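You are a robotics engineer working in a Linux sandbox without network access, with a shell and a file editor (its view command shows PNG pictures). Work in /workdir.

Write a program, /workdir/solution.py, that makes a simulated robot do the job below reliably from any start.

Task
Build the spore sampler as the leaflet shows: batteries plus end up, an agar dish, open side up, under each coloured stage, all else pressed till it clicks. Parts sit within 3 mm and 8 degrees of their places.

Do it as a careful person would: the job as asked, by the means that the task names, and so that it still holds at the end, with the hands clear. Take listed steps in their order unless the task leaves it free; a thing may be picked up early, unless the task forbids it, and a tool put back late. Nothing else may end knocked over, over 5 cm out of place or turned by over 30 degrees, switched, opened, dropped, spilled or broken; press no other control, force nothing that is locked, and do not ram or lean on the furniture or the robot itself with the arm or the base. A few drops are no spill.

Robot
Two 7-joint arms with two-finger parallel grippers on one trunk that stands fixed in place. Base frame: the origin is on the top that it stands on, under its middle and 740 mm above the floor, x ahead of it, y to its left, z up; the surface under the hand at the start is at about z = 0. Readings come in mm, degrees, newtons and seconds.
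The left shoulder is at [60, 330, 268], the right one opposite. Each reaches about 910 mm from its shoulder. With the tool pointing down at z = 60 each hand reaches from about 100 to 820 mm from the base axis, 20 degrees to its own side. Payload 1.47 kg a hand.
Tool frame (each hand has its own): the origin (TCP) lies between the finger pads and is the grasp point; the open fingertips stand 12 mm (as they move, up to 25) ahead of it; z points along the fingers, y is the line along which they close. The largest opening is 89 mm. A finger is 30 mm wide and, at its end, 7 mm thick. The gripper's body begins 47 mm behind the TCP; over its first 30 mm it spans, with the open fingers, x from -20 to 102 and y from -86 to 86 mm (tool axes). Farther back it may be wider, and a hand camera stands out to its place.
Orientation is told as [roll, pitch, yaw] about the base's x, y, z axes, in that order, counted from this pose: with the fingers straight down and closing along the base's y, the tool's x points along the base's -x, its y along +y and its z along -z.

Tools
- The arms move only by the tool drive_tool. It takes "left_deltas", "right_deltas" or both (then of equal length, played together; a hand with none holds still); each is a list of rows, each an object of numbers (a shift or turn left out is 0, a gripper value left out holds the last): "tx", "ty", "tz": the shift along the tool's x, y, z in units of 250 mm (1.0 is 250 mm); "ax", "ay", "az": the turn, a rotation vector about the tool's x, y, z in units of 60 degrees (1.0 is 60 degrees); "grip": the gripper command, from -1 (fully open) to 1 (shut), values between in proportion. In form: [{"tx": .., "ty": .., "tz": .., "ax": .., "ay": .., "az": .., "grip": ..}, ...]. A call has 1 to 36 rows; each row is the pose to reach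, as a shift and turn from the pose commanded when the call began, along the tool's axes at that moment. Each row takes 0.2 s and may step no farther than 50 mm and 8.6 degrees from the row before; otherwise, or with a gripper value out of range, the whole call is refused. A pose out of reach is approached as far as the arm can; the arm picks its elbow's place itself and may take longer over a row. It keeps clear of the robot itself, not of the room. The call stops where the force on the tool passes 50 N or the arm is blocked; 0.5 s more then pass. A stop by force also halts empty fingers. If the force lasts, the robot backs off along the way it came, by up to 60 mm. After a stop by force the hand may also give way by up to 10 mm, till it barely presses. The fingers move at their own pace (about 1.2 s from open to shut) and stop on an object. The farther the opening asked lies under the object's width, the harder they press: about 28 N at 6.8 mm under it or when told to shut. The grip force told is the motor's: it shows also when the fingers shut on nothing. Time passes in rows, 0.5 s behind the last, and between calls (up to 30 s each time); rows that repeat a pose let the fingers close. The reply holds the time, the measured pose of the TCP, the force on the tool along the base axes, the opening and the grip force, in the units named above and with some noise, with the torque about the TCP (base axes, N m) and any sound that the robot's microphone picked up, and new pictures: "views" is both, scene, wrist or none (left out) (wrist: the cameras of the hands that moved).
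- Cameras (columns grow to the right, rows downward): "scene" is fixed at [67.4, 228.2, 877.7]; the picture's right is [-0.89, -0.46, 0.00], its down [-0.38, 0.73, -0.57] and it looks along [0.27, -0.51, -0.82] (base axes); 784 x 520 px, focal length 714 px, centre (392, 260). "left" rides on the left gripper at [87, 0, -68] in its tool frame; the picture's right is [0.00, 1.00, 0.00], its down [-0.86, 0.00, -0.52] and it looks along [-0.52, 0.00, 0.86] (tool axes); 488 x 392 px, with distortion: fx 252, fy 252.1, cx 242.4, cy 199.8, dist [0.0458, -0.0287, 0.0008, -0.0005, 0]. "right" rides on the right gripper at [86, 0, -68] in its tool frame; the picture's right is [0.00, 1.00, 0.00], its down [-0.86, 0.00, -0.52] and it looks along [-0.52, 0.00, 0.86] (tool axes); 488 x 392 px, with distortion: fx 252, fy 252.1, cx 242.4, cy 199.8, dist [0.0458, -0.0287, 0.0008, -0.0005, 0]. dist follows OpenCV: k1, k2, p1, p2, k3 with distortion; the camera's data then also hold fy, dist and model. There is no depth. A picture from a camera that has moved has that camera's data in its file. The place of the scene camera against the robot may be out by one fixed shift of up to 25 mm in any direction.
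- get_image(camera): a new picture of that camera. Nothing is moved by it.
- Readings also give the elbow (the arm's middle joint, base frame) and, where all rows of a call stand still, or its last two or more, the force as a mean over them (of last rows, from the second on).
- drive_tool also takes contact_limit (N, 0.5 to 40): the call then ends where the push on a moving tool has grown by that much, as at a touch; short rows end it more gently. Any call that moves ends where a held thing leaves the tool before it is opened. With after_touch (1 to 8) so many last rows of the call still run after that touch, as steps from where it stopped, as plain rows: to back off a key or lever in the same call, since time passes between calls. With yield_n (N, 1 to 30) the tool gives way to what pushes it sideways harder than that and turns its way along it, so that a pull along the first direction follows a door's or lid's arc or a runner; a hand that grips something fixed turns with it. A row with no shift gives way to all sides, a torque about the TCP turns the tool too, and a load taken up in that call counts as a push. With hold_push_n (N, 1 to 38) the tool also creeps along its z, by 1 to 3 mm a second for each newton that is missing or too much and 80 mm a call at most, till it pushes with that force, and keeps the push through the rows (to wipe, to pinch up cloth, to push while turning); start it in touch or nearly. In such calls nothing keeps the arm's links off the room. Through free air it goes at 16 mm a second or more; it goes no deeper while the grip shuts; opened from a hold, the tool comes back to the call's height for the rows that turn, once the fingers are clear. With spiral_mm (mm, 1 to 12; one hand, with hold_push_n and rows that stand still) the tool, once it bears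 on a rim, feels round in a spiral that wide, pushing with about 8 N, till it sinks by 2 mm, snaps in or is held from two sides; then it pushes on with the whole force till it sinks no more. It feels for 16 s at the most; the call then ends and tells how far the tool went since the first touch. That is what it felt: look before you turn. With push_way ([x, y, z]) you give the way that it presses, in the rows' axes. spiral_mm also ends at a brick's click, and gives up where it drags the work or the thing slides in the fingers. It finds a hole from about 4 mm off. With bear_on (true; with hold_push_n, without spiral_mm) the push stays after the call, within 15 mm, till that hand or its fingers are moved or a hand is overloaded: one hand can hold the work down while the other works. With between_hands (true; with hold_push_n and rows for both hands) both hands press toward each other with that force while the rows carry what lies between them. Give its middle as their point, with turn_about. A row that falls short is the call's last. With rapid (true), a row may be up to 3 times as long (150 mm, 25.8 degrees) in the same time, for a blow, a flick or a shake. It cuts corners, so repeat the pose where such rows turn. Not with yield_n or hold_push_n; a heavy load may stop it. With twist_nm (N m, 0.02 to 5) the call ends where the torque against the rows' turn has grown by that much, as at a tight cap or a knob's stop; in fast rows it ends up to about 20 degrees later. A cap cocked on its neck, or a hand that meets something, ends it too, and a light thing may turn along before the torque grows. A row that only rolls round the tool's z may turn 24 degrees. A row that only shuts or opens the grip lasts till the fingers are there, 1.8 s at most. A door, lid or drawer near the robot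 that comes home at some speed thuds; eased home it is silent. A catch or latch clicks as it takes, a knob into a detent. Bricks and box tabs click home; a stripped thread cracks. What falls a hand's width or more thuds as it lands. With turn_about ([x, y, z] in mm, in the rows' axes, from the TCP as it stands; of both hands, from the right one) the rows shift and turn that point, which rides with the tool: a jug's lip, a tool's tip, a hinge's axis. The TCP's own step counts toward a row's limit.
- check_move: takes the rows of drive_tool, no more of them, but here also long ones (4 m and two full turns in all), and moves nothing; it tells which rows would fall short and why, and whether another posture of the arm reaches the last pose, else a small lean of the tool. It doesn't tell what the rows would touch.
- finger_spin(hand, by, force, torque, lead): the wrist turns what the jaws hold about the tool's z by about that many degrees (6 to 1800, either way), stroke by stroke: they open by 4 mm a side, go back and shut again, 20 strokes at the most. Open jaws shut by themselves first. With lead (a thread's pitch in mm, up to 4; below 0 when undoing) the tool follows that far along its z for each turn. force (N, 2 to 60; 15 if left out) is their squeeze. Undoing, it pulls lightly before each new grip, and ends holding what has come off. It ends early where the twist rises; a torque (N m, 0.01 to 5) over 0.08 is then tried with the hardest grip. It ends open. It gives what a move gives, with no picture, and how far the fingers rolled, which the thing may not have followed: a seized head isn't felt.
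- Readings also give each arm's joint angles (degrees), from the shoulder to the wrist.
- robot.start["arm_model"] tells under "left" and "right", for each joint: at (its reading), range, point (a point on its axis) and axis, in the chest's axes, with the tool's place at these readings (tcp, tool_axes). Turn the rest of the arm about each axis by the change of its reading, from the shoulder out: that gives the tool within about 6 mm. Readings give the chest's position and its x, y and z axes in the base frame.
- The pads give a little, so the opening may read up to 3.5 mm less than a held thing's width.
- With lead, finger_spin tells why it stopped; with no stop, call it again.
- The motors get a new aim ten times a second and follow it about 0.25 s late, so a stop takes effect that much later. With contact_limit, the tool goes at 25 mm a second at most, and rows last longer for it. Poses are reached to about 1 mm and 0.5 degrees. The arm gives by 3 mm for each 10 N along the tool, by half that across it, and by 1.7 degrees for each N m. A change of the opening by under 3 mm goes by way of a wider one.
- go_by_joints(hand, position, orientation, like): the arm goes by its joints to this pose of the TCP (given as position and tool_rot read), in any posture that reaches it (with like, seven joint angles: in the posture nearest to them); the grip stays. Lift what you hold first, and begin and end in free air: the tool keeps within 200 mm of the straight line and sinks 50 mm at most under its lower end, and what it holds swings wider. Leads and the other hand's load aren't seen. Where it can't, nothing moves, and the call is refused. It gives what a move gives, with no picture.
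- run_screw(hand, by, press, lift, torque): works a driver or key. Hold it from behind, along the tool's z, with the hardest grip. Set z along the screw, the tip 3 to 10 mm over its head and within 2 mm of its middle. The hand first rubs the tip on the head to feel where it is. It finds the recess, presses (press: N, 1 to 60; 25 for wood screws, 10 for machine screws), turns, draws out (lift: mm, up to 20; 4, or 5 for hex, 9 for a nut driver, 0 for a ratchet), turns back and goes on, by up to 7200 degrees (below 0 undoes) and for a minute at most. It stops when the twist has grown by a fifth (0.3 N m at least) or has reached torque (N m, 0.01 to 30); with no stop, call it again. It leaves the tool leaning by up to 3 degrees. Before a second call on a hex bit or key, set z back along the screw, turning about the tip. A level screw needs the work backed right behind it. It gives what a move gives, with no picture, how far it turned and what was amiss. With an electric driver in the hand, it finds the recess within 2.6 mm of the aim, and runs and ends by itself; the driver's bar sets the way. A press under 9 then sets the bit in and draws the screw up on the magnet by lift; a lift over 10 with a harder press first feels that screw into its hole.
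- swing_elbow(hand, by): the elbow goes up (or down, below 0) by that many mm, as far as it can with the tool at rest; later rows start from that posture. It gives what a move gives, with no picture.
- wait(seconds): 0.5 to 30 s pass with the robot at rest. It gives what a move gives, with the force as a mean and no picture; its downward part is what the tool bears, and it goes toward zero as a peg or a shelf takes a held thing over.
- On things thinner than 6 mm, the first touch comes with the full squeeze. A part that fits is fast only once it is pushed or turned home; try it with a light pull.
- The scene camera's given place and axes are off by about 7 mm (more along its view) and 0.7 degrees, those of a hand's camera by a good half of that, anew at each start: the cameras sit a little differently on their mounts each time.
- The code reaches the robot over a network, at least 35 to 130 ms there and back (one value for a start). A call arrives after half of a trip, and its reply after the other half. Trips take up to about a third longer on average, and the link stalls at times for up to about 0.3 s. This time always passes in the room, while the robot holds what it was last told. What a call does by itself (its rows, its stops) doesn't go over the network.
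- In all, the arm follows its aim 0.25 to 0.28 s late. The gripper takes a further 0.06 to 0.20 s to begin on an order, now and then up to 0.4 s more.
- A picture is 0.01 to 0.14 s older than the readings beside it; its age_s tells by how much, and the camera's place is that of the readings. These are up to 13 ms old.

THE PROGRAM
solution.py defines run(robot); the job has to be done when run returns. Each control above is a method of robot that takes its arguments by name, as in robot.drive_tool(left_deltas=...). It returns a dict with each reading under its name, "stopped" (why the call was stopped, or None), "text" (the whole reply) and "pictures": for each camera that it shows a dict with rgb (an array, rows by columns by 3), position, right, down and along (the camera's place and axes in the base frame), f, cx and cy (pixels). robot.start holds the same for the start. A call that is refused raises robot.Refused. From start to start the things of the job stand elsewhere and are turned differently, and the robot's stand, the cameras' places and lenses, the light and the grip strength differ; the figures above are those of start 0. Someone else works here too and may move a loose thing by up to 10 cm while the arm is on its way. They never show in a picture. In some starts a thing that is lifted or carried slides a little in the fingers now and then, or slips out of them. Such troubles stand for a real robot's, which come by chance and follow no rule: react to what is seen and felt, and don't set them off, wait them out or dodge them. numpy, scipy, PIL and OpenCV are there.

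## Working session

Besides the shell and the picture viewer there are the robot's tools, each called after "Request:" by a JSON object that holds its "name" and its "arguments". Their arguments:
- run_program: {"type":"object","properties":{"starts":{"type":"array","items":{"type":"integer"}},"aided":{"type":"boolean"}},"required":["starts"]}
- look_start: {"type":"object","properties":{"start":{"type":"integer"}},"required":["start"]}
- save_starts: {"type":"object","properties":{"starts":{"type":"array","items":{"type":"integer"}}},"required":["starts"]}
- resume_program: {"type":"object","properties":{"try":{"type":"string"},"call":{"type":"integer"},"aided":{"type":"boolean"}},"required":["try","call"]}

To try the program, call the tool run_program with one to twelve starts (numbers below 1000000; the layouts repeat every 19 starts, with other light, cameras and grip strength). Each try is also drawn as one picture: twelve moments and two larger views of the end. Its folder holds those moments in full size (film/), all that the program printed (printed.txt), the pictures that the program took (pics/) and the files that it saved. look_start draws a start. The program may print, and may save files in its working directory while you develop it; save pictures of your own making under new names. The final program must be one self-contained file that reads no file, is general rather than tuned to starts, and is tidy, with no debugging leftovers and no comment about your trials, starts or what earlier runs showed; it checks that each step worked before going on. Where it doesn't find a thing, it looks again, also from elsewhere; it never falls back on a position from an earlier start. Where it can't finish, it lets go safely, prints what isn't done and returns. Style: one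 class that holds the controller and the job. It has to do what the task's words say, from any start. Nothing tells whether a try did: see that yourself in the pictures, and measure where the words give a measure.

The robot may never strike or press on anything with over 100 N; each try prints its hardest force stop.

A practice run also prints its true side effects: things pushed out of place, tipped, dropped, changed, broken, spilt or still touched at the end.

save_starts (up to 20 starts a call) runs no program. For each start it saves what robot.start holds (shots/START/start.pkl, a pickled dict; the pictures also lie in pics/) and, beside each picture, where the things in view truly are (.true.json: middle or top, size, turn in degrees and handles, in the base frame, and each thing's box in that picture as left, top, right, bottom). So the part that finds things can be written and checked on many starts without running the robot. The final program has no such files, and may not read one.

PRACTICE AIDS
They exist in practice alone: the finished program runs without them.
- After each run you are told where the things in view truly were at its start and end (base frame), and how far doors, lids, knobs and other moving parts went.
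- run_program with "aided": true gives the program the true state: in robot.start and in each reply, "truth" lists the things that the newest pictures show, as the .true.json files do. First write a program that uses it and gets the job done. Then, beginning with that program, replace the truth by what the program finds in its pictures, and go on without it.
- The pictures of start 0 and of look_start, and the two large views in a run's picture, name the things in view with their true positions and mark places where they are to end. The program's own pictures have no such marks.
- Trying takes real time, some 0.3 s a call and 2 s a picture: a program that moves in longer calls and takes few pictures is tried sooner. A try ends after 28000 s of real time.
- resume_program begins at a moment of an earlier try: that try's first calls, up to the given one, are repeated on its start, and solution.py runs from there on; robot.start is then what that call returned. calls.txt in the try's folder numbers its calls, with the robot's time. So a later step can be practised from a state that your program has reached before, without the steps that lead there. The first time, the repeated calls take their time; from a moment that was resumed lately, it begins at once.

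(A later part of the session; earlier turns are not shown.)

View /workdir/tmp/a.png

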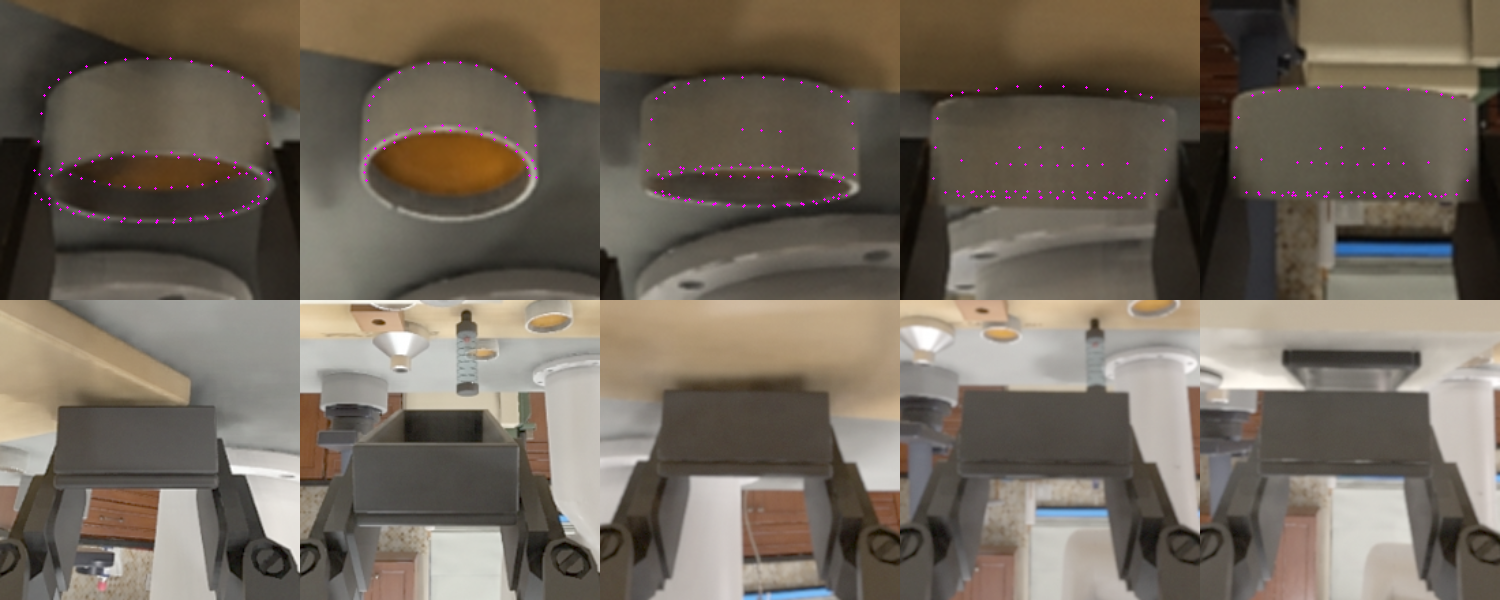

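```bash
cd /workdir && wc -l src/* && cat src/60_job*
```

```text
   30 src/10_head.py
   73 src/15_geom.py
  148 src/17_shapes.py
   88 src/18_kit.py
  162 src/20_motion.py
  183 src/30_vision.py
  228 src/35_find.py
  181 src/40_plan.py
  233 src/50_look.py
  374 src/60_job.py
 1700 total

    # ------------------------------------------------------------------ gripping
    def pick_up(self, part, plan):
        """Grip a part as planned and lift it. Tells whether it is in the hand."""
        hand, position, axes = plan.hand, plan.way.position, plan.way.axes
        self.use(hand)
        if not self.travel(hand, position + HOVER * UP, axes, plan.opening):
            self.failures.append((hand, position, axes))
            return False
        above = max((part.place + part.shape.hull @ part.axes.T)[:, 2]) + 38 - position[2]
        for height in HOVER, np.clip(above, 20, HOVER - 10):
            if height < HOVER:
                self.drive(hand, position + height * UP, axes)
            seen = self.confirm(part, self.snap(hand))
            if not seen:
                if sum(among(part, [phantom]) for phantom in self.phantoms) > 1:
                    self.failures.append((hand, position, axes))
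                return False
            axes = seen.axes @ part.axes.T @ axes
            position, part = seen.place - axes @ plan.hold.place, seen
        stopped = (self.align(hand, position + height * UP, axes)
                   or self.shift(hand, -height * UP, pace=5, contact_limit=4))
        reached = np.linalg.norm(self.pose(hand)[0] - position) < 3
        if reached and self.grip(hand, part, plan.hold.width):
            self.sight_grip(hand)
            return self.lift(hand)
        self.failures.append((hand, position, axes))
        self.set_opening(hand, plan.opening)
        self.rise(hand, position[2] + HOVER)
        if reached or stopped not in (None, "fell short"):
            self.lose(part)
        return False

    def align(self, hand, position, axes):
        """Go to a pose by touch, and make up for what the arm misses it by. Returns why it stopped."""
        stopped = self.drive(hand, position, axes, pace=5, contact_limit=5)
        for _ in range(2):
            miss = position - self.pose(hand)[0]
            if not stopped and 0.4 < np.linalg.norm(miss[:2]) < 5:
                self.shift(hand, miss)
        return stopped

    def grip(self, hand, part, width):
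        """Shut the fingers. Tells whether they stopped on a thing of this width."""
        self.set_opening(hand, 0)
        if not width - 4.5 < self.opening(hand) < width + 2:
            return False
        held = changed(in_axes(part, *self.pose(hand)), hand=hand, width=width)
        self.held[hand] = displaced(held, middle(held) * (0, -1, 0))
        self.forget(part)
        return True

    def lift(self, hand):
        """Lift the gripped part, off an arm's foot first if it lies against one. Tells whether it came along."""
        part = self.in_room(hand)
        for arm in self.arms.values():
            out = (part.place + part.shape.hull @ part.axes.T - arm.shoulder) * (1, 1, 0)
            if np.linalg.norm(out, axis=1).min() < 88:
                self.shift(hand, 8 * (unit(out.mean(0)) + UP), pace=5)
        self.shift(hand, HOVER * UP, pace=20)
        return self.holding(hand)

    def in_fingers(self, hand):
        return self.opening(hand) > self.held[hand].width - 6

    def holding(self, hand):
        """Whether the part is still in the fingers. If it isn't, it is sought."""
        if self.in_fingers(hand):
            return True
        place = self.in_room(hand).place
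        self.held[hand] = None
        self.rise(hand, self.pose(hand)[0][2] + 40)
        self.seek(place)
        return False

    # ------------------------------------------------------------------ placing
    def bring(self, hand, target, foot):
        """Bring the held part just over the target, by sight. Returns the target as it was seen."""
        width = self.held[hand].width
        ways = self.ways(hand, self.held[hand], target, (width, width + RELEASE), -1.5)
        if not ways:
            return None
        way = ways[0]
        if not self.travel(hand, way.position + HOVER * UP, way.axes):
            if self.holding(hand):
                self.failures.append((hand, way.position, way.axes))
            return None
        spun = target.axes.T @ way.axes @ self.held[hand].axes
        for first in True, False:
            if not self.holding(hand):
                return None
            view = self.snap(hand)
            self.sight_held(hand, view)
            if foot and first:
                if not self.sight_seat(view, target):
                    return None
                target = self.seat_for(target, foot)
            axes = target.axes @ spun @ self.held[hand].axes.T
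            position = target.place - axes @ self.held[hand].place
            if self.align(hand, position + (target.shape.lead + 6) * UP, axes):
                self.back_off(hand)
                return None
        return changed(target, axes=target.axes @ spun) if self.holding(hand) else None

    def back_off(self, hand):
        if self.holding(hand):
            self.shift(hand, (self.held[hand].shape.lead + 25) * UP, pace=5)
            self.holding(hand)

    def height_over(self, hand, target):
        return self.in_room(hand).place[2] - target.place[2]

    def lower(self, hand, target):
        """Lower the held part by touch on the base or the board. Tells whether it got there."""
        height, near = (-3, 4.5) if not target.seated else (2.5, 3.5) if target.shape.clicks else (-3, 2)
        clicks = self.clicks
        self.shift(hand, 0, rest=2)
        tare = self.force(hand)
        for limit in 3, 4, 5:
            self.shift(hand, (height - self.height_over(hand, target)) * UP, pace=1.5, contact_limit=limit)
            self.shift(hand, 0, rest=2)
            stuck = target.seated and 3.5 < self.height_over(hand, target) < target.shape.lead + 2
            if limit == 4 and stuck and self.in_fingers(hand):
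                self.shift(hand, 0, hold_push_n=4, spiral_mm=3, push_way=(-self.aim[hand][1][2]).tolist())
                self.aim[hand] = self.pose(hand)
            if not self.in_fingers(hand):
                return False
            force = self.force(hand) - tare
            if np.linalg.norm(force) > 1.5:
                self.shift(hand, np.clip(force * (0.2, 0.2, 0.3), -2, 2))
            if self.clicks > clicks or self.height_over(hand, target) < near:
                return True
        return False

    def lower_on_stack(self, hand, target):
        """Bring the held part to just over the lip that it is to slip on. Tells whether it hangs there freely.

        A gripped part that bore on the stack would lever its lower joints open. So it goes by small
        steps, and moves away from where it touches. A dish is dipped in, to feel that it fits.
        """
        axes, tare = self.aim[hand][1], self.load(hand)
        foot = axes @ self.held[hand].place
        goal = target.place - foot + (target.shape.lead + 0.3) * UP
        for _ in range(4):
            for steps in (1, 0) if target.shape.clicks else (0, -1, -2, -3, 0):
                if self.step(hand, goal + steps * STEP * UP, axes) or not self.in_fingers(hand):
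                    return False
                if self.force(hand)[2] > tare[0, 2] + 2:
                    force, torque = self.load(hand) - tare
                    if force[2] > 1.5:
                        break
            else:
                return True
            self.step(hand, goal + 3 * STEP * UP, axes)
            goal += 1.2 * unit(np.cross(torque - np.cross(foot, force), UP))
        return False

    def press(self, hand, limit, reach):
        """Press down by small steps, till it clicks, the push has grown to the limit or the reach is used up.

        Under the push the arm gives outward. That would lever the stack open, so the steps
        make up for it. Returns the height that the tool came down to.
        """
        position, axes = self.pose(hand)
        inward = unit((self.arms[hand].shoulder - position) * (1, 1, 0))
        clicks, tare, push, free = self.clicks, self.load(hand)[0, 2], 0, 0
        for depth in STEP * np.arange(1, 36):
            if self.clicks > clicks or push > limit or self.pose(hand)[0][2] < position[2] - reach:
                break
            self.step(hand, position - depth * UP + inward * GIVE * (push + 2) * (push > 1.2), axes)
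            push = self.force(hand)[2] - tare
            free = depth if push < 1.2 else free
        if self.clicks == clicks:
            self.load(hand)
        reached = self.pose(hand)[0][2]
        for depth in free, max(free - 4 * STEP, 0):
            self.step(hand, position - depth * UP, axes)
        return reached

    def press_home(self, hand, part, limits):
        """Press on a part that lies on its seat, with the fingertips. Tells whether it is in its seat."""
        axes, corner, clicks = self.aim[hand][1], 0, self.clicks
        if angle(axes[:, 2], -UP) < 8:
            axes = swing(axes[:, 2], -UP) @ axes
        else:
            corner = -15 * np.sign(axes[2, 0])
        home = part.place + part.shape.top * UP - axes @ (corner, 0, fingertip(PINCH))
        over = home + (part.shape.lead + 1) * UP
        self.rise(hand, over[2] + 10)
        self.drive(hand, over + 10 * UP, axes, opening=PINCH, rest=3)
        if self.drive(hand, over, axes, pace=3, contact_limit=3):
            self.shift(hand, 2 * UP)
        for limit in limits:
            height = self.press(hand, limit, self.pose(hand)[0][2] - home[2] + 5) - home[2]
            if not self.unclicked or self.clicks > clicks and height < 3:
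                return True
        return -4 < height < 3

    def push_down(self, part, limit):
        """Grip a part on its seat, push it down, and draw the open fingers off over the sampler's top."""
        top = max(other.place[2] + other.shape.height for other in self.parts if other.seated)
        for grip in self.grips(part, LEANS, 6)[:2] + self.grips(part, LEANS, 2)[:2]:
            hand, position, axes = grip.hand, grip.way.position, grip.way.axes
            self.use(hand)
            if self.travel(hand, position + HOVER * UP, axes, grip.opening):
                self.align(hand, position, axes)
                reached = np.linalg.norm(self.pose(hand)[0] - position) < 2
                if reached:
                    self.set_opening(hand, 0)
                    self.press(hand, limit, 3)
                    self.set_opening(hand, grip.opening)
                self.rise(hand, top + 45)
                if reached:
                    return

    def mend(self):
        """Close the joints that haven't clicked, or have come undone.

        A joint clicks only if its own part is pushed, and a push may undo the joints under it,
        the lowest first. So the stack is gone over downward, from ever higher up.
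        """
        stack = self.stack_under(self.base.place)
        others = [part for part in self.parts if part.seated and part.shape.clicks and not part.shape.tiers]
        sweeps = [(stack[:1], 8), (stack[:2], 8), (stack[:3], 10), (stack, 12)]
        for sweep, limit in sweeps + [(others, 20), (stack, 20)] + sweeps[:3]:
            for part in sweep[::-1]:
                if self.unclicked:
                    self.push_down(part, limit)

    def put(self, hand, target, foot=None):
        """Put the held part at the target and let it go. Tells whether it is there, as it should be."""
        target = self.bring(hand, target, foot)
        if not target:
            return False
        clicks, heard = target.seated and target.shape.clicks, self.clicks
        self.unclicked += clicks
        lower = self.lower_on_stack if target.seated and self.stack_under(target.place) else self.lower
        if not lower(hand, target):
            self.back_off(hand)
            self.unclicked = max(self.unclicked - clicks, 0)
            return False
        self.set_opening(hand, self.held[hand].width + RELEASE)
        self.held[hand] = None
        self.remember(target)
        home = not (clicks and self.unclicked) or self.press_home(hand, target, (7, 10, 14, 20))
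        self.rise(hand, self.pose(hand)[0][2] + 60)
        if home and (not target.seated or clicks and self.clicks > heard or self.sits(hand, target)):
            return True
        self.unclicked = max(self.unclicked - clicks, 0)
        self.lose(target)
        return False

    def free_spots(self, part, lean=0):
        """Places on the board where the part can rest by itself, with its axis at this lean."""
        spots = patch(np.arange(-120, 121, 30), np.arange(-270, 271, 30), BOARD.height)
        spots = self.board.place + spots @ self.board.axes.T
        room = gaps(spots + 5 * UP, np.vstack([self.surroundings(part), self.cloths]))
        cost = np.linalg.norm(spots - part.place, axis=1) / 10 - np.minimum(room, 80)
        if part.hand:
            cost += np.abs(np.linalg.norm(spots - self.arms[part.hand].shoulder, axis=1) - 500) ** 2 / 1000
        chosen = []
        for i in np.argsort(cost):
            if room[i] > 45 and all(np.linalg.norm(spots[i] - spot) > 50 for spot in chosen):
                chosen.append(spots[i])
        yaws = np.arange(0, 360, 360 if part.shape.radius and lean % 180 == 0 else 90)
        pivots = [(0, 1, 0)] if part.shape.radius or lean % 180 == 0 else [(0, 1, 0), (1, 0, 0)]
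        stances = np.vstack([turn(UP, yaws) @ turn(pivot, lean) for pivot in pivots])
        offsets = [axes[:, 2] * (-1, -1, 0) * part.shape.height / 2 - UP * (part.shape.hull @ axes[2]).min()
                   for axes in stances]
        return [changed(part, place=spot + offset, axes=axes, hand=None, seated=False, inspected=True)
                for spot in chosen[:6] for axes, offset in zip(stances, offsets)]

    def set_aside(self, hand):
        """Put the held part down on a free spot: standing, lying, or else just as it hangs."""
        part = self.held[hand] and self.in_room(hand)
        for spot in self.free_spots(part) + self.free_spots(part, part.shape.lies_at) if part else ():
            if self.held[hand]:
                self.put(hand, changed(spot, inspected=False))
        if self.held[hand]:
            part = self.in_room(hand)
            over = self.pose(hand)[0] - middle(part) + 140 * UP
            any(self.travel(hand, spot.place + over, self.aim[hand][1]) for spot in self.free_spots(part))
            self.shift(hand, -self.aim[hand][0][2] * UP, pace=10, contact_limit=3)
            self.set_opening(hand, min(part.width + RELEASE, FULL_OPENING))
            part, self.held[hand] = self.in_room(hand), None
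            self.rise(hand, self.pose(hand)[0][2] + HOVER)
            self.seek(middle(part))

    # ------------------------------------------------------------------ the job
    def plan_upright(self, part, grips, foot):
        """A plan to take the part to its seat, or to stand it up first if it lies and can stand well."""
        seat, spots = [self.seat_for(part, foot)], self.free_spots(part)
        if tilt(part) > 45 and part.shape is not SHAPES["meter"]:
            return self.plan_move(grips, spots) or self.plan_move(grips, seat)
        return self.plan_move(grips, seat) or self.plan_move(grips, spots)

    def plan_for(self, part, foot):
        """A plan to take the part to its seat, else to where it can be gripped better.

        A part that can't be set upright in one move is laid on its side first, or moved into the open.
        """
        for leans, least in (LEANS, 0.5), (RARE_LEANS, -1):
            grips = self.grips(part, leans, least)
            plan = self.plan_upright(part, grips, foot)
            if plan:
                return plan
            for spot in self.free_spots(part, part.shape.lies_at) if tilt(part) > 45 else ():
                move = self.plan_move(grips, [spot])
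                if move and self.plan_upright(spot, self.grips(spot), foot):
                    return move
                plan = plan or move
            if not plan and tilt(part) > 135:
                spots = [spot for spot in self.free_spots(part, 180) if np.linalg.norm(spot.place - part.place) > 60]
                plan = self.plan_move(grips, spots)
            if plan:
                return plan
        return None

    def loose(self, kind):
        """The loose parts of a kind, the nearest to the seat first."""
        parts = [part for part in self.parts if part.shape is SHAPES[kind] and not part.seated]
        return sorted(parts, key=lambda part: np.linalg.norm(part.place - self.seat))

    def install(self, kind, foot):
        """One step of the leaflet. Tells whether the part ended on its seat."""
        self.failures, self.phantoms, self.doubted = [], [], []
        self.searches = 0
        for _ in range(ATTEMPTS):
            self.seat = self.base.place + self.base.axes @ foot
            if not self.loose(kind):
                self.searches, self.phantoms = self.searches + 1, []
                if self.searches > 2:
                    return False
                self.seek(self.base.place)
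                continue
            for part in self.loose(kind):
                plan = part.inspected and self.plan_for(part, foot)
                if plan or not part.inspected:
                    break
            if not plan:
                if part.inspected:
                    del self.failures[:1]
                self.lose(part)
            elif self.pick_up(part, plan):
                hand = plan.hand
                for _ in range(3 if plan.target.seated else 0):
                    if self.held[hand] and self.put(hand, self.seat_for(part, foot), foot):
                        return True
                if not plan.target.seated:
                    self.put(hand, plan.target)
                self.set_aside(hand)
        return False

    def build(self):
        """Do the leaflet's steps in their order, and say what is left undone."""
        done = unfastened = 0
        if self.survey():
            if self.missing():
                self.seek(self.base.place)
            while done < len(STEPS) and self.install(*STEPS[done]):
                self.mend()
                done, unfastened, self.unclicked = done + 1, unfastened + self.unclicked, 0
        for hand in HANDS:
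            self.park(hand)
        if done < len(STEPS):
            print("Not fitted:", ", ".join(SHAPES[kind].name for kind, _ in STEPS[done:]))
        if unfastened:
            print("Joints that didn't click:", unfastened)
        if done == len(STEPS) and not unfastened:
            print("The spore sampler is built.")


def run(robot):
    SporeSampler(robot).build()
```

```bash
cd /workdir && cat src/10_head* src/15_geom* src/18_kit* src/20_motion*
```

```text
"""Builds the spore sampler of the leaflet with a two-armed robot.

The hand cameras map the table and are calibrated on the sampler's base. Each part
is then located by fitting its edges, gripped, measured in the fingers, lowered on
its seat by touch and checked. Lengths are in mm, angles in degrees, forces in N.
"""
from collections import Counter
from functools import lru_cache
from itertools import product
from types import SimpleNamespace as Record

import cv2
import numpy as np
from scipy.spatial.transform import Rotation

# ---------------------------------------------------------------------- the robot
HANDS = ("left", "right")
OTHER = {"left": "right", "right": "left"}
SIDE = {"left": 1, "right": -1}
UP = np.array([0.0, 0.0, 1.0])
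TOOL_DOWN = np.diag([-1.0, 1.0, -1.0])
FULL_OPENING = 88.8
CAMERA_PLACE = np.array([87.0, 0.0, -68.0])
CAMERA_PITCH = 31.2
CAMERA_AXIS = np.array([-0.518, 0.0, 0.855])
PARK = np.array([-40.0, 760.0, 380.0])
STAND = [  # x, y, half length, half width, rounding, bottom, top
    (0, 0, 0, 0, 50, 0, 60), (-10, 0, 85, 20, 7, 55, 102), (-15, 0, 15, 0, 24, 95, 900),
    (60, 330, 0, 0, 63, 0, 20), (60, -330, 0, 0, 63, 0, 20),
    (60, 330, 0, 0, 57, 0, 320), (60, -330, 0, 0, 57, 0, 320)]


def unit(v):
    v = np.asarray(v, float)
    return v / (np.linalg.norm(v, axis=-1, keepdims=True) + 1e-12)


def turn(axis, degrees):
    """Rotation matrices about a unit axis, for one angle or an array of them."""
    x, y, z = axis
    k = np.array([[0, -z, y], [z, 0, -x], [-y, x, 0]], float)
    a = np.radians(degrees)[..., None, None]
    return np.eye(3) + np.sin(a) * k + (1 - np.cos(a)) * (k @ k)


def spin(vector):
    """Rotation matrix of a rotation vector in degrees."""
    return turn(unit(vector), np.linalg.norm(vector))


def turn_between(a, b):
    """Rotation vector, in degrees, that takes the axes a to the axes b."""
    return Rotation.from_matrix(b @ np.swapaxes(a, -1, -2)).as_rotvec(degrees=True)


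def angle(a, b):
    return np.degrees(np.arccos(np.clip(np.sum(unit(a) * unit(b), -1), -1, 1)))


def heading(v):
    return np.degrees(np.arctan2(v[..., 1], v[..., 0]))


def swing(a, b):
    """The smallest rotation that takes the direction a to the direction b."""
    axis = np.cross(a, b)
    return turn(unit(axis) if np.linalg.norm(axis) > 1e-9 else (0, 1, 0), angle(a, b))


def tool_axes(yaw, pitch=0.0):
    return turn(UP, yaw) @ turn((0, 1, 0), pitch) @ TOOL_DOWN


def park_pose(hand):
    return PARK * (1, SIDE[hand], 1), tool_axes(SIDE[hand] * 180)


def fingertip(opening):
    """How far the fingertips stand ahead of the TCP: they swing on 55 mm links."""
    return np.sqrt(55 ** 2 - (opening / 2 - 8.9) ** 2) - 30.0


def block(x, y, a, b, r, bottom, top, yaw=0.0, lean=0.0):
    """An obstacle: a rectangle of half sizes a, b, grown by r; it may lean along x."""
    return np.array([[x, y, a, b, r, bottom, top, np.radians(yaw), lean]], float)


def gaps(points, blocks):
    """Distance of each point to the nearest of the blocks; negative inside one."""
    x, y, a, b, r, bottom, top, yaw, lean = blocks.T.astype(np.float32)
    p = np.asarray(points, np.float32)
    z = p[..., 2:3]
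    dx, dy = p[..., 0:1] - x - lean * z, p[..., 1:2] - y
    u = np.abs(dx * np.cos(yaw) + dy * np.sin(yaw)) - a
    v = np.abs(dy * np.cos(yaw) - dx * np.sin(yaw)) - b
    side = np.sqrt(np.maximum(u, 0) ** 2 + np.maximum(v, 0) ** 2) + np.minimum(np.maximum(u, v), 0) - r
    height = np.maximum(z - top, bottom - z)
    outside = np.sqrt(np.maximum(side, 0) ** 2 + np.maximum(height, 0) ** 2)
    return (outside + np.minimum(np.maximum(side, height), 0)).min(-1, initial=999)


def grown(blocks, by):
    return blocks + (0, 0, 0, 0, by, 0, by, 0, 0)


# ---------------------------------------------------------------------- the kit
COLOURS = {  # hue, its tolerance, least and most saturation, least and most brightness
    "purple": (295, 45, 0.3, 1, 0.1, 1), "blue": (218, 18, 0.5, 1, 0.1, 1),
    "green": (115, 42, 0.4, 1, 0.1, 1), "yellow": (51, 12, 0.55, 1, 0.2, 1),
    "red": (2, 13, 0.55, 1, 0.15, 1), "orange": (20, 7, 0.58, 1, 0.2, 1),
    "amber": (33, 7, 0.66, 1, 0.2, 1), "moss": (110, 55, 0.15, 0.8, 0.05, 0.6),
    "warm": (31, 10, 0.2, 1, 0.2, 1), "wood": (35, 10, 0.24, 0.66, 0.25, 1), "grey": (0, 180, 0, 0.33, 0.25, 1),
    "black": (0, 180, 0, 0.4, 0, 0.45), "dark": (0, 180, 0, 0.7, 0, 0.4), "dyed": (215, 175, 0.45, 1, 0.1, 1)}
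STAGES = ("purple", "blue", "green", "yellow", "red")

# sign: what a thing is sought by: a colour, and the height and half sizes of its clearest outline.
SHAPES = {
    colour: turned(
        colour + " stage",
        [(0, 19, colour), (24.8, 19), (24.8, 0.3), (27.9, 0.7, colour), (27.9, 21.8, colour),
         (24.2, 22.3), (24.2, 26.3), (21, 26.3), (20.6, 22.4, colour), (0, 22.4)],
        sign=(colour, 22, 28, 28), tiers=[(0, 0, 0, 28, 22), (0, 0, 0, 24.5, 26.8)],
        grips=[(56, 4, 22)], lead=5, clicks=True, top=22.4)
    for colour in STAGES}
SHAPES.update(
    dish=turned(
        "agar dish",
        [(0, 0, "grey"), (19.4, 0), (19.6, 15), (17.9, 15), (18, 8.7, "warm"), (0, 8.7)],
        sign=("amber", 15, 19, 19), grips=[(39, 7, 15), (39, 2.5, 15)], lead=5, clicks=False),
    cap=turned(
        "dust cap",
        [(0, 12, "orange"), (10.4, 12), (10.4, 0.3), (13.4, 0.6, "orange"), (13.3, 15.7, "orange"),
         (0, 15.7)],
        sign=("orange", 16, 13.4, 13.4), grips=[(27, 3.5, 16)], lead=12, clicks=True),
    battery=turned(
        "battery",
        [(0, 0.8), (12.8, 0.8, "moss"), (12.9, 33.8), (12.8, 47.6, "grey"), (3.5, 48), (3.4, 49.8),
         (0, 49.8)],
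        sign=("grey", 48, 12.8, 12.8), grips=[(26, 40, 47.6), (26, 12, 47.6)], lead=35, clicks=False),
    meter=turned(
        "flow meter",
        [(0, 1.2), (4.7, 1.2, "black"), (4.9, 13.2), (9.3, 13.2, "black"), (9.3, 23),
         (9.2, 67.6, "black"), (9.2, 74.8, "black"), (0, 74.8)],
        sign=("black", 75, 9.2, 9.2), grips=[(18.6, 50, 75), (18.6, 28, 75)], lead=13, clicks=True),
    cone=turned(
        "inlet cone",
        [(7.3, 25, "grey"), (24.8, 10), (24.8, 0), (27.9, 0), (27.9, 11.9, "grey"), (9.9, 26.9),
         (9.7, 39.6), (7.3, 40)],
        sign=("grey", 12, 28, 28), tiers=[(0, 0, 0, r, top) for r, top in
                                           ((28, 16), (23, 21), (17, 27), (10, 40))],
        grips=[(20, 28.3, 40), (56, 2.5, 12)], lead=5, clicks=True, lies_at=123.5, clarity=0.18),
    cover=boxy(
        "battery cover", 21.4, 38.5, 21.2, bevel=(0.1, 0.65), wall=2.8, sign=("black", 22, 21.8, 38.6),
        grips=[(43, 4, 21.6), (77, 4, 21.6)], lead=5, clicks=True,
        paint={"dark": np.vstack([patch((-16, 0, 16), np.linspace(-32, 32, 5), (18, 21.4)),
                                   patch((-21.6, 21.6), np.linspace(-32, 32, 5), (5, 15)),
                                   patch((-12, 12), (-38.7, 38.7), (5, 15))])}))
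COVER_SEAM = outline(21.4, 38.5, 18.4)
BASE = boxy(
    "base", 100, 50, 46, sign=("grey", 50, 22.5, 22.5),
    tiers=[(0, 100, 50, 0, 46), (66, 18, 35, 0, 50.5), (-5, 0, 0, 24.5, 51)],
    edges=np.vstack([outline(100, 50, 46.2), hoop(13.5, 45.4, 66, 16), hoop(13.5, 45.4, 66, -16),
                     hoop(5.35, 45.4, -74)]),
    paint={"grey": patch(np.linspace(-92, 40, 9), (-42, -30, 30, 42), 46)})
BOARD = boxy("board", 170, 317, 9, edges=outline(170, 317, 9))
LEAFLET = boxy("leaflet", 0.5, 210, 297, paint={"near busy": patch(-1, np.arange(-200, 201, 10), (20, 50, 80, 110))})

# The leaflet's steps: the part, and the place of its foot in the base's axes.
STEPS = [("battery", (66, 16, 12)), ("battery", (66, -16, 12)), ("cover", (66, 0, 46)),
         *[(kind, (-5, 0, 46 + 22 * i)) for i, colour in enumerate(STAGES) for kind in ("dish", colour)],
         ("cone", (-5, 0, 156)), ("cap", (-5, 0, 184.3)), ("meter", (-74, 0, 33))]
COUNTS = Counter(kind for kind, _ in STEPS)
CELL, MAP_CORNER, MAP_SIZE = 3.0, (-30.0, -900.0), (260, 600)
MAP_SPOTS = MAP_CORNER + CELL * np.stack(np.meshgrid(*map(np.arange, MAP_SIZE)), -1)
SURE = 0.4
RANGE = 330


def cell_of(points):
    """Column and row on the table's maps."""
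    return np.rint((points[..., :2] - MAP_CORNER) / CELL).astype(int).T.tolist()


HOVER, CRUISE, RELEASE, PINCH = 80, 98, 9, 6
STEP, GIVE = 1.08, 0.18  # the finest step of the arm; how far it gives outward per newton of push
ATTEMPTS = 24
GRIP_SLACK = [3, 0.7, 3, 1.5, 6, 1.5]
ROUND = ((-100, 0), (100, 0), (35, 25), (-155, 30), (-35, 0), (155, 0))
# How the fingers may lean against a part, and how far beside their middle its axis then passes.
LEANS = ((0, 0), (15, 5), (30, 10), (30, 0), (45, 10), (45, 0), (45, -4), (60, 0), (60, 10), (70, 10), (88, 10))
RARE_LEANS = tuple(product((8, 22, 30, 37, 45, 52, 66, 79), (11, 4, -2, -8)))


class SporeSampler:
    """The controller and the job."""

    def __init__(self, robot):
        self.robot = robot
        self.state = robot.start
        self.chest = np.array(robot.start["chest position"], float)
        self.arms = {hand: self.arm_model(hand) for hand in HANDS}
        self.parked = {hand: self.arm_blocks(hand, self.inverse(hand, *park_pose(hand))[0]) for hand in HANDS}
        self.aim = {hand: self.pose(hand) for hand in HANDS}
        self.mount = {hand: np.zeros(6) for hand in HANDS}
        self.held = dict.fromkeys(HANDS)
        self.clicks = self.unclicked = self.searches = 0
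        self.fixtures = np.vstack([block(*row) for row in STAND])
        self.cloths = self.fixtures[:0]
        self.board = self.base = self.seat = None
        self.parts, self.failures, self.phantoms, self.doubted = [], [], [], []
        self.active = None

    # ------------------------------------------------------------------ kinematics
    def arm_model(self, hand):
        """The arm's joints in the base frame, with all of them at zero."""
        model = self.robot.start["arm_model"][hand]
        points = np.array(model["point"] + [model["tcp"]], float) + self.chest
        axes = np.vstack([unit(model["axis"]), model["tool_axes"]])
        for i, reading in enumerate(model["at"]):
            back = turn(axes[i], -reading)
            points[i + 1:] = points[i] + (points[i + 1:] - points[i]) @ back.T
            axes[i + 1:] = axes[i + 1:] @ back.T
        return Record(shoulder=points[0], links=np.diff(points, axis=0), axes=axes[:7],
                      tool=axes[7:].T, limits=np.array(model["range"], float))

    def forward(self, hand, q):
        """Joint points (the TCP last), joint axes and tool axes for rows of angles."""
        arm = self.arms[hand]
        axes, points = [], [np.tile(arm.shoulder, (len(q), 1))]
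        frame = np.tile(np.eye(3), (len(q), 1, 1))
        for i in range(7):
            axes.append(frame @ arm.axes[i])
            frame = frame @ turn(arm.axes[i], q[:, i])
            points.append(points[-1] + frame @ arm.links[i])
        return np.stack(points, 1), np.stack(axes, 1), frame @ arm.tool

    def inverse(self, hand, positions, axes):
        """Elbow-up joint angles for tool poses, and how far each keeps from a limit."""
        arm = self.arms[hand]
        positions, axes = np.reshape(positions, (-1, 3)), np.reshape(axes, (-1, 3, 3))
        out = positions - 200 * axes[:, :, 2] - arm.shoulder
        bearing = np.degrees(np.arctan2(out[:, 1], out[:, 0]))
        yaw = np.degrees(np.arctan2(-axes[:, 0, 1], axes[:, 1, 1]))
        q = np.tile([0.0, 0, 0, 110, 0, 70, 0], (len(out), 1))
        q[:, 0], q[:, 6] = bearing * arm.axes[0, 2], (bearing - yaw + 180) * arm.axes[6, 2]
        moved = [0, 1, 3, 4, 5, 6]
        for _ in range(16):
            points, joints, tool = self.forward(hand, q)
            miss = np.hstack([positions - points[:, 7], 200 * np.radians(turn_between(tool, axes))])
            if np.abs(miss).max() < 0.1:
                break
            j = np.dstack([np.cross(joints, points[:, 7:] - points[:, :7]), 200 * joints])[:, moved]
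            step = np.linalg.solve(j @ j.transpose(0, 2, 1) + 60 * np.eye(6), j @ miss[..., None])
            step = np.degrees(step[..., 0])
            q[:, moved] += step * np.minimum(1, 25 / np.abs(step).max(1, keepdims=True).clip(1e-9))
        q[:, [0, 4, 6]] = (q[:, [0, 4, 6]] + 180) % 360 - 180
        room = np.minimum(q - arm.limits[:, 0], arm.limits[:, 1] - q).min(1)
        room = np.minimum(room, np.minimum(q[:, 3] - 24, np.abs(q[:, 5]) - 4))
        return q, np.where(np.abs(miss).max(1) < 0.5, room, -99)

    # ------------------------------------------------------------------ readings
    def pose(self, hand):
        axes = Rotation.from_euler("xyz", self.state[hand + "_tool_rot"], degrees=True).as_matrix()
        return np.array(self.state[hand + "_position"], float), axes @ TOOL_DOWN

    def joints(self, hand):
        return np.array(self.state[hand + "_joint angles"], float)

    def opening(self, hand):
        return self.state[hand + "_gripper_width"]

    def force(self, hand):
        return np.array(self.state[hand + "_wrist_force"], float)

    def load(self, hand):
        """The force on the tool and the torque on it in N mm, read at rest."""
        self.take(self.robot.wait(seconds=1))
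        return np.array([self.force(hand), 1000 * np.array(self.state[hand + "_torque"])])

    def listen(self, reply):
        """Keep count of the joints that are yet to click, or have come undone."""
        heard = str(reply.get("heard"))
        self.clicks += heard.count("snap")
        self.unclicked = max(self.unclicked + heard.count("pop") - heard.count("snap"), 0)
        return reply

    def take(self, reply):
        self.state = self.listen(reply)
        return reply["stopped"]

    # ------------------------------------------------------------------ moves
    def drive(self, hand, position, axes=None, pace=40.0, opening=None, rest=0, **options):
        """A straight move of the tool, pace mm to a row. Returns why it stopped, if it did."""
        start, frame = self.aim[hand]
        axes = frame if axes is None else axes
        shift, twist = (position - start) @ frame, turn_between(frame, axes) @ frame
        count = int(np.ceil(max(np.linalg.norm(shift) / pace, np.linalg.norm(twist) / 7, 1)))
        count = min(count, 36 - rest)
        rows = []
        for i in [*range(1, count + 1)] + [count] * rest:
            values = np.r_[shift / 250, twist / 60] * i / count
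            rows.append(dict(zip(("tx", "ty", "tz", "ax", "ay", "az"), values.tolist())))
            if opening is not None:
                rows[-1]["grip"] = float(np.clip(1 - 2 * opening / FULL_OPENING, -1, 1))
        try:
            stopped = self.take(self.robot.drive_tool(**{hand + "_deltas": rows}, **options))
        except self.robot.Refused as refusal:
            return str(refusal)
        short = np.linalg.norm(self.pose(hand)[0] - position) > 12
        self.aim[hand] = self.pose(hand) if stopped or short else (np.array(position, float), axes)
        return stopped or ("fell short" if short else None)

    def shift(self, hand, by, **options):
        return self.drive(hand, self.aim[hand][0] + by, **options)

    def set_opening(self, hand, opening):
        """Move the fingers, and wait for them. The tool is aimed at where it is, so that it stays there."""
        self.drive(hand, self.pose(hand)[0], opening=opening)
        if abs(self.opening(hand) - opening) > 3:
            self.take(self.robot.wait(seconds=0.7))

    def rise(self, hand, level):
        """Lift the empty hand to this height, also if it first loses touch with something."""
        goal = np.r_[self.aim[hand][0][:2], level]
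        if self.drive(hand, goal, pace=15):
            self.drive(hand, goal, pace=15)

    def step(self, hand, position, axes):
        """A short move by the joints, which strays less to the side than rows do."""
        return self.go(hand, position, axes, self.joints(hand))

    def go(self, hand, position, axes, q):
        """A straight move of the joints. Returns why it failed, if it did.

        It is made in legs that bow so little that the arm picks no way of its own.
        """
        a, between, b = self.forward(hand, np.linspace(self.joints(hand), q, 3))[0][:, 7]
        bow = between - (a + b) / 2
        legs = 1 + int(np.sqrt(max(np.linalg.norm(bow) / 150, -bow[2] / 35)))
        stops = np.linspace(self.joints(hand), q, legs + 1)[1:]
        points, _, frames = self.forward(hand, stops)
        points[-1, 7], frames[-1] = position, axes
        for point, frame, like in zip(points[:, 7], frames, stops):
            angles = Rotation.from_matrix(frame @ TOOL_DOWN).as_euler("xyz", degrees=True)
            try:
                stopped = self.take(self.robot.go_by_joints(
                    hand=hand, position=point.tolist(), orientation=angles.tolist(), like=like.tolist()))
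            except self.robot.Refused as refusal:
                return str(refusal)
            self.aim[hand] = self.pose(hand) if stopped else (point, frame)
            if stopped:
                return stopped
        return None
```

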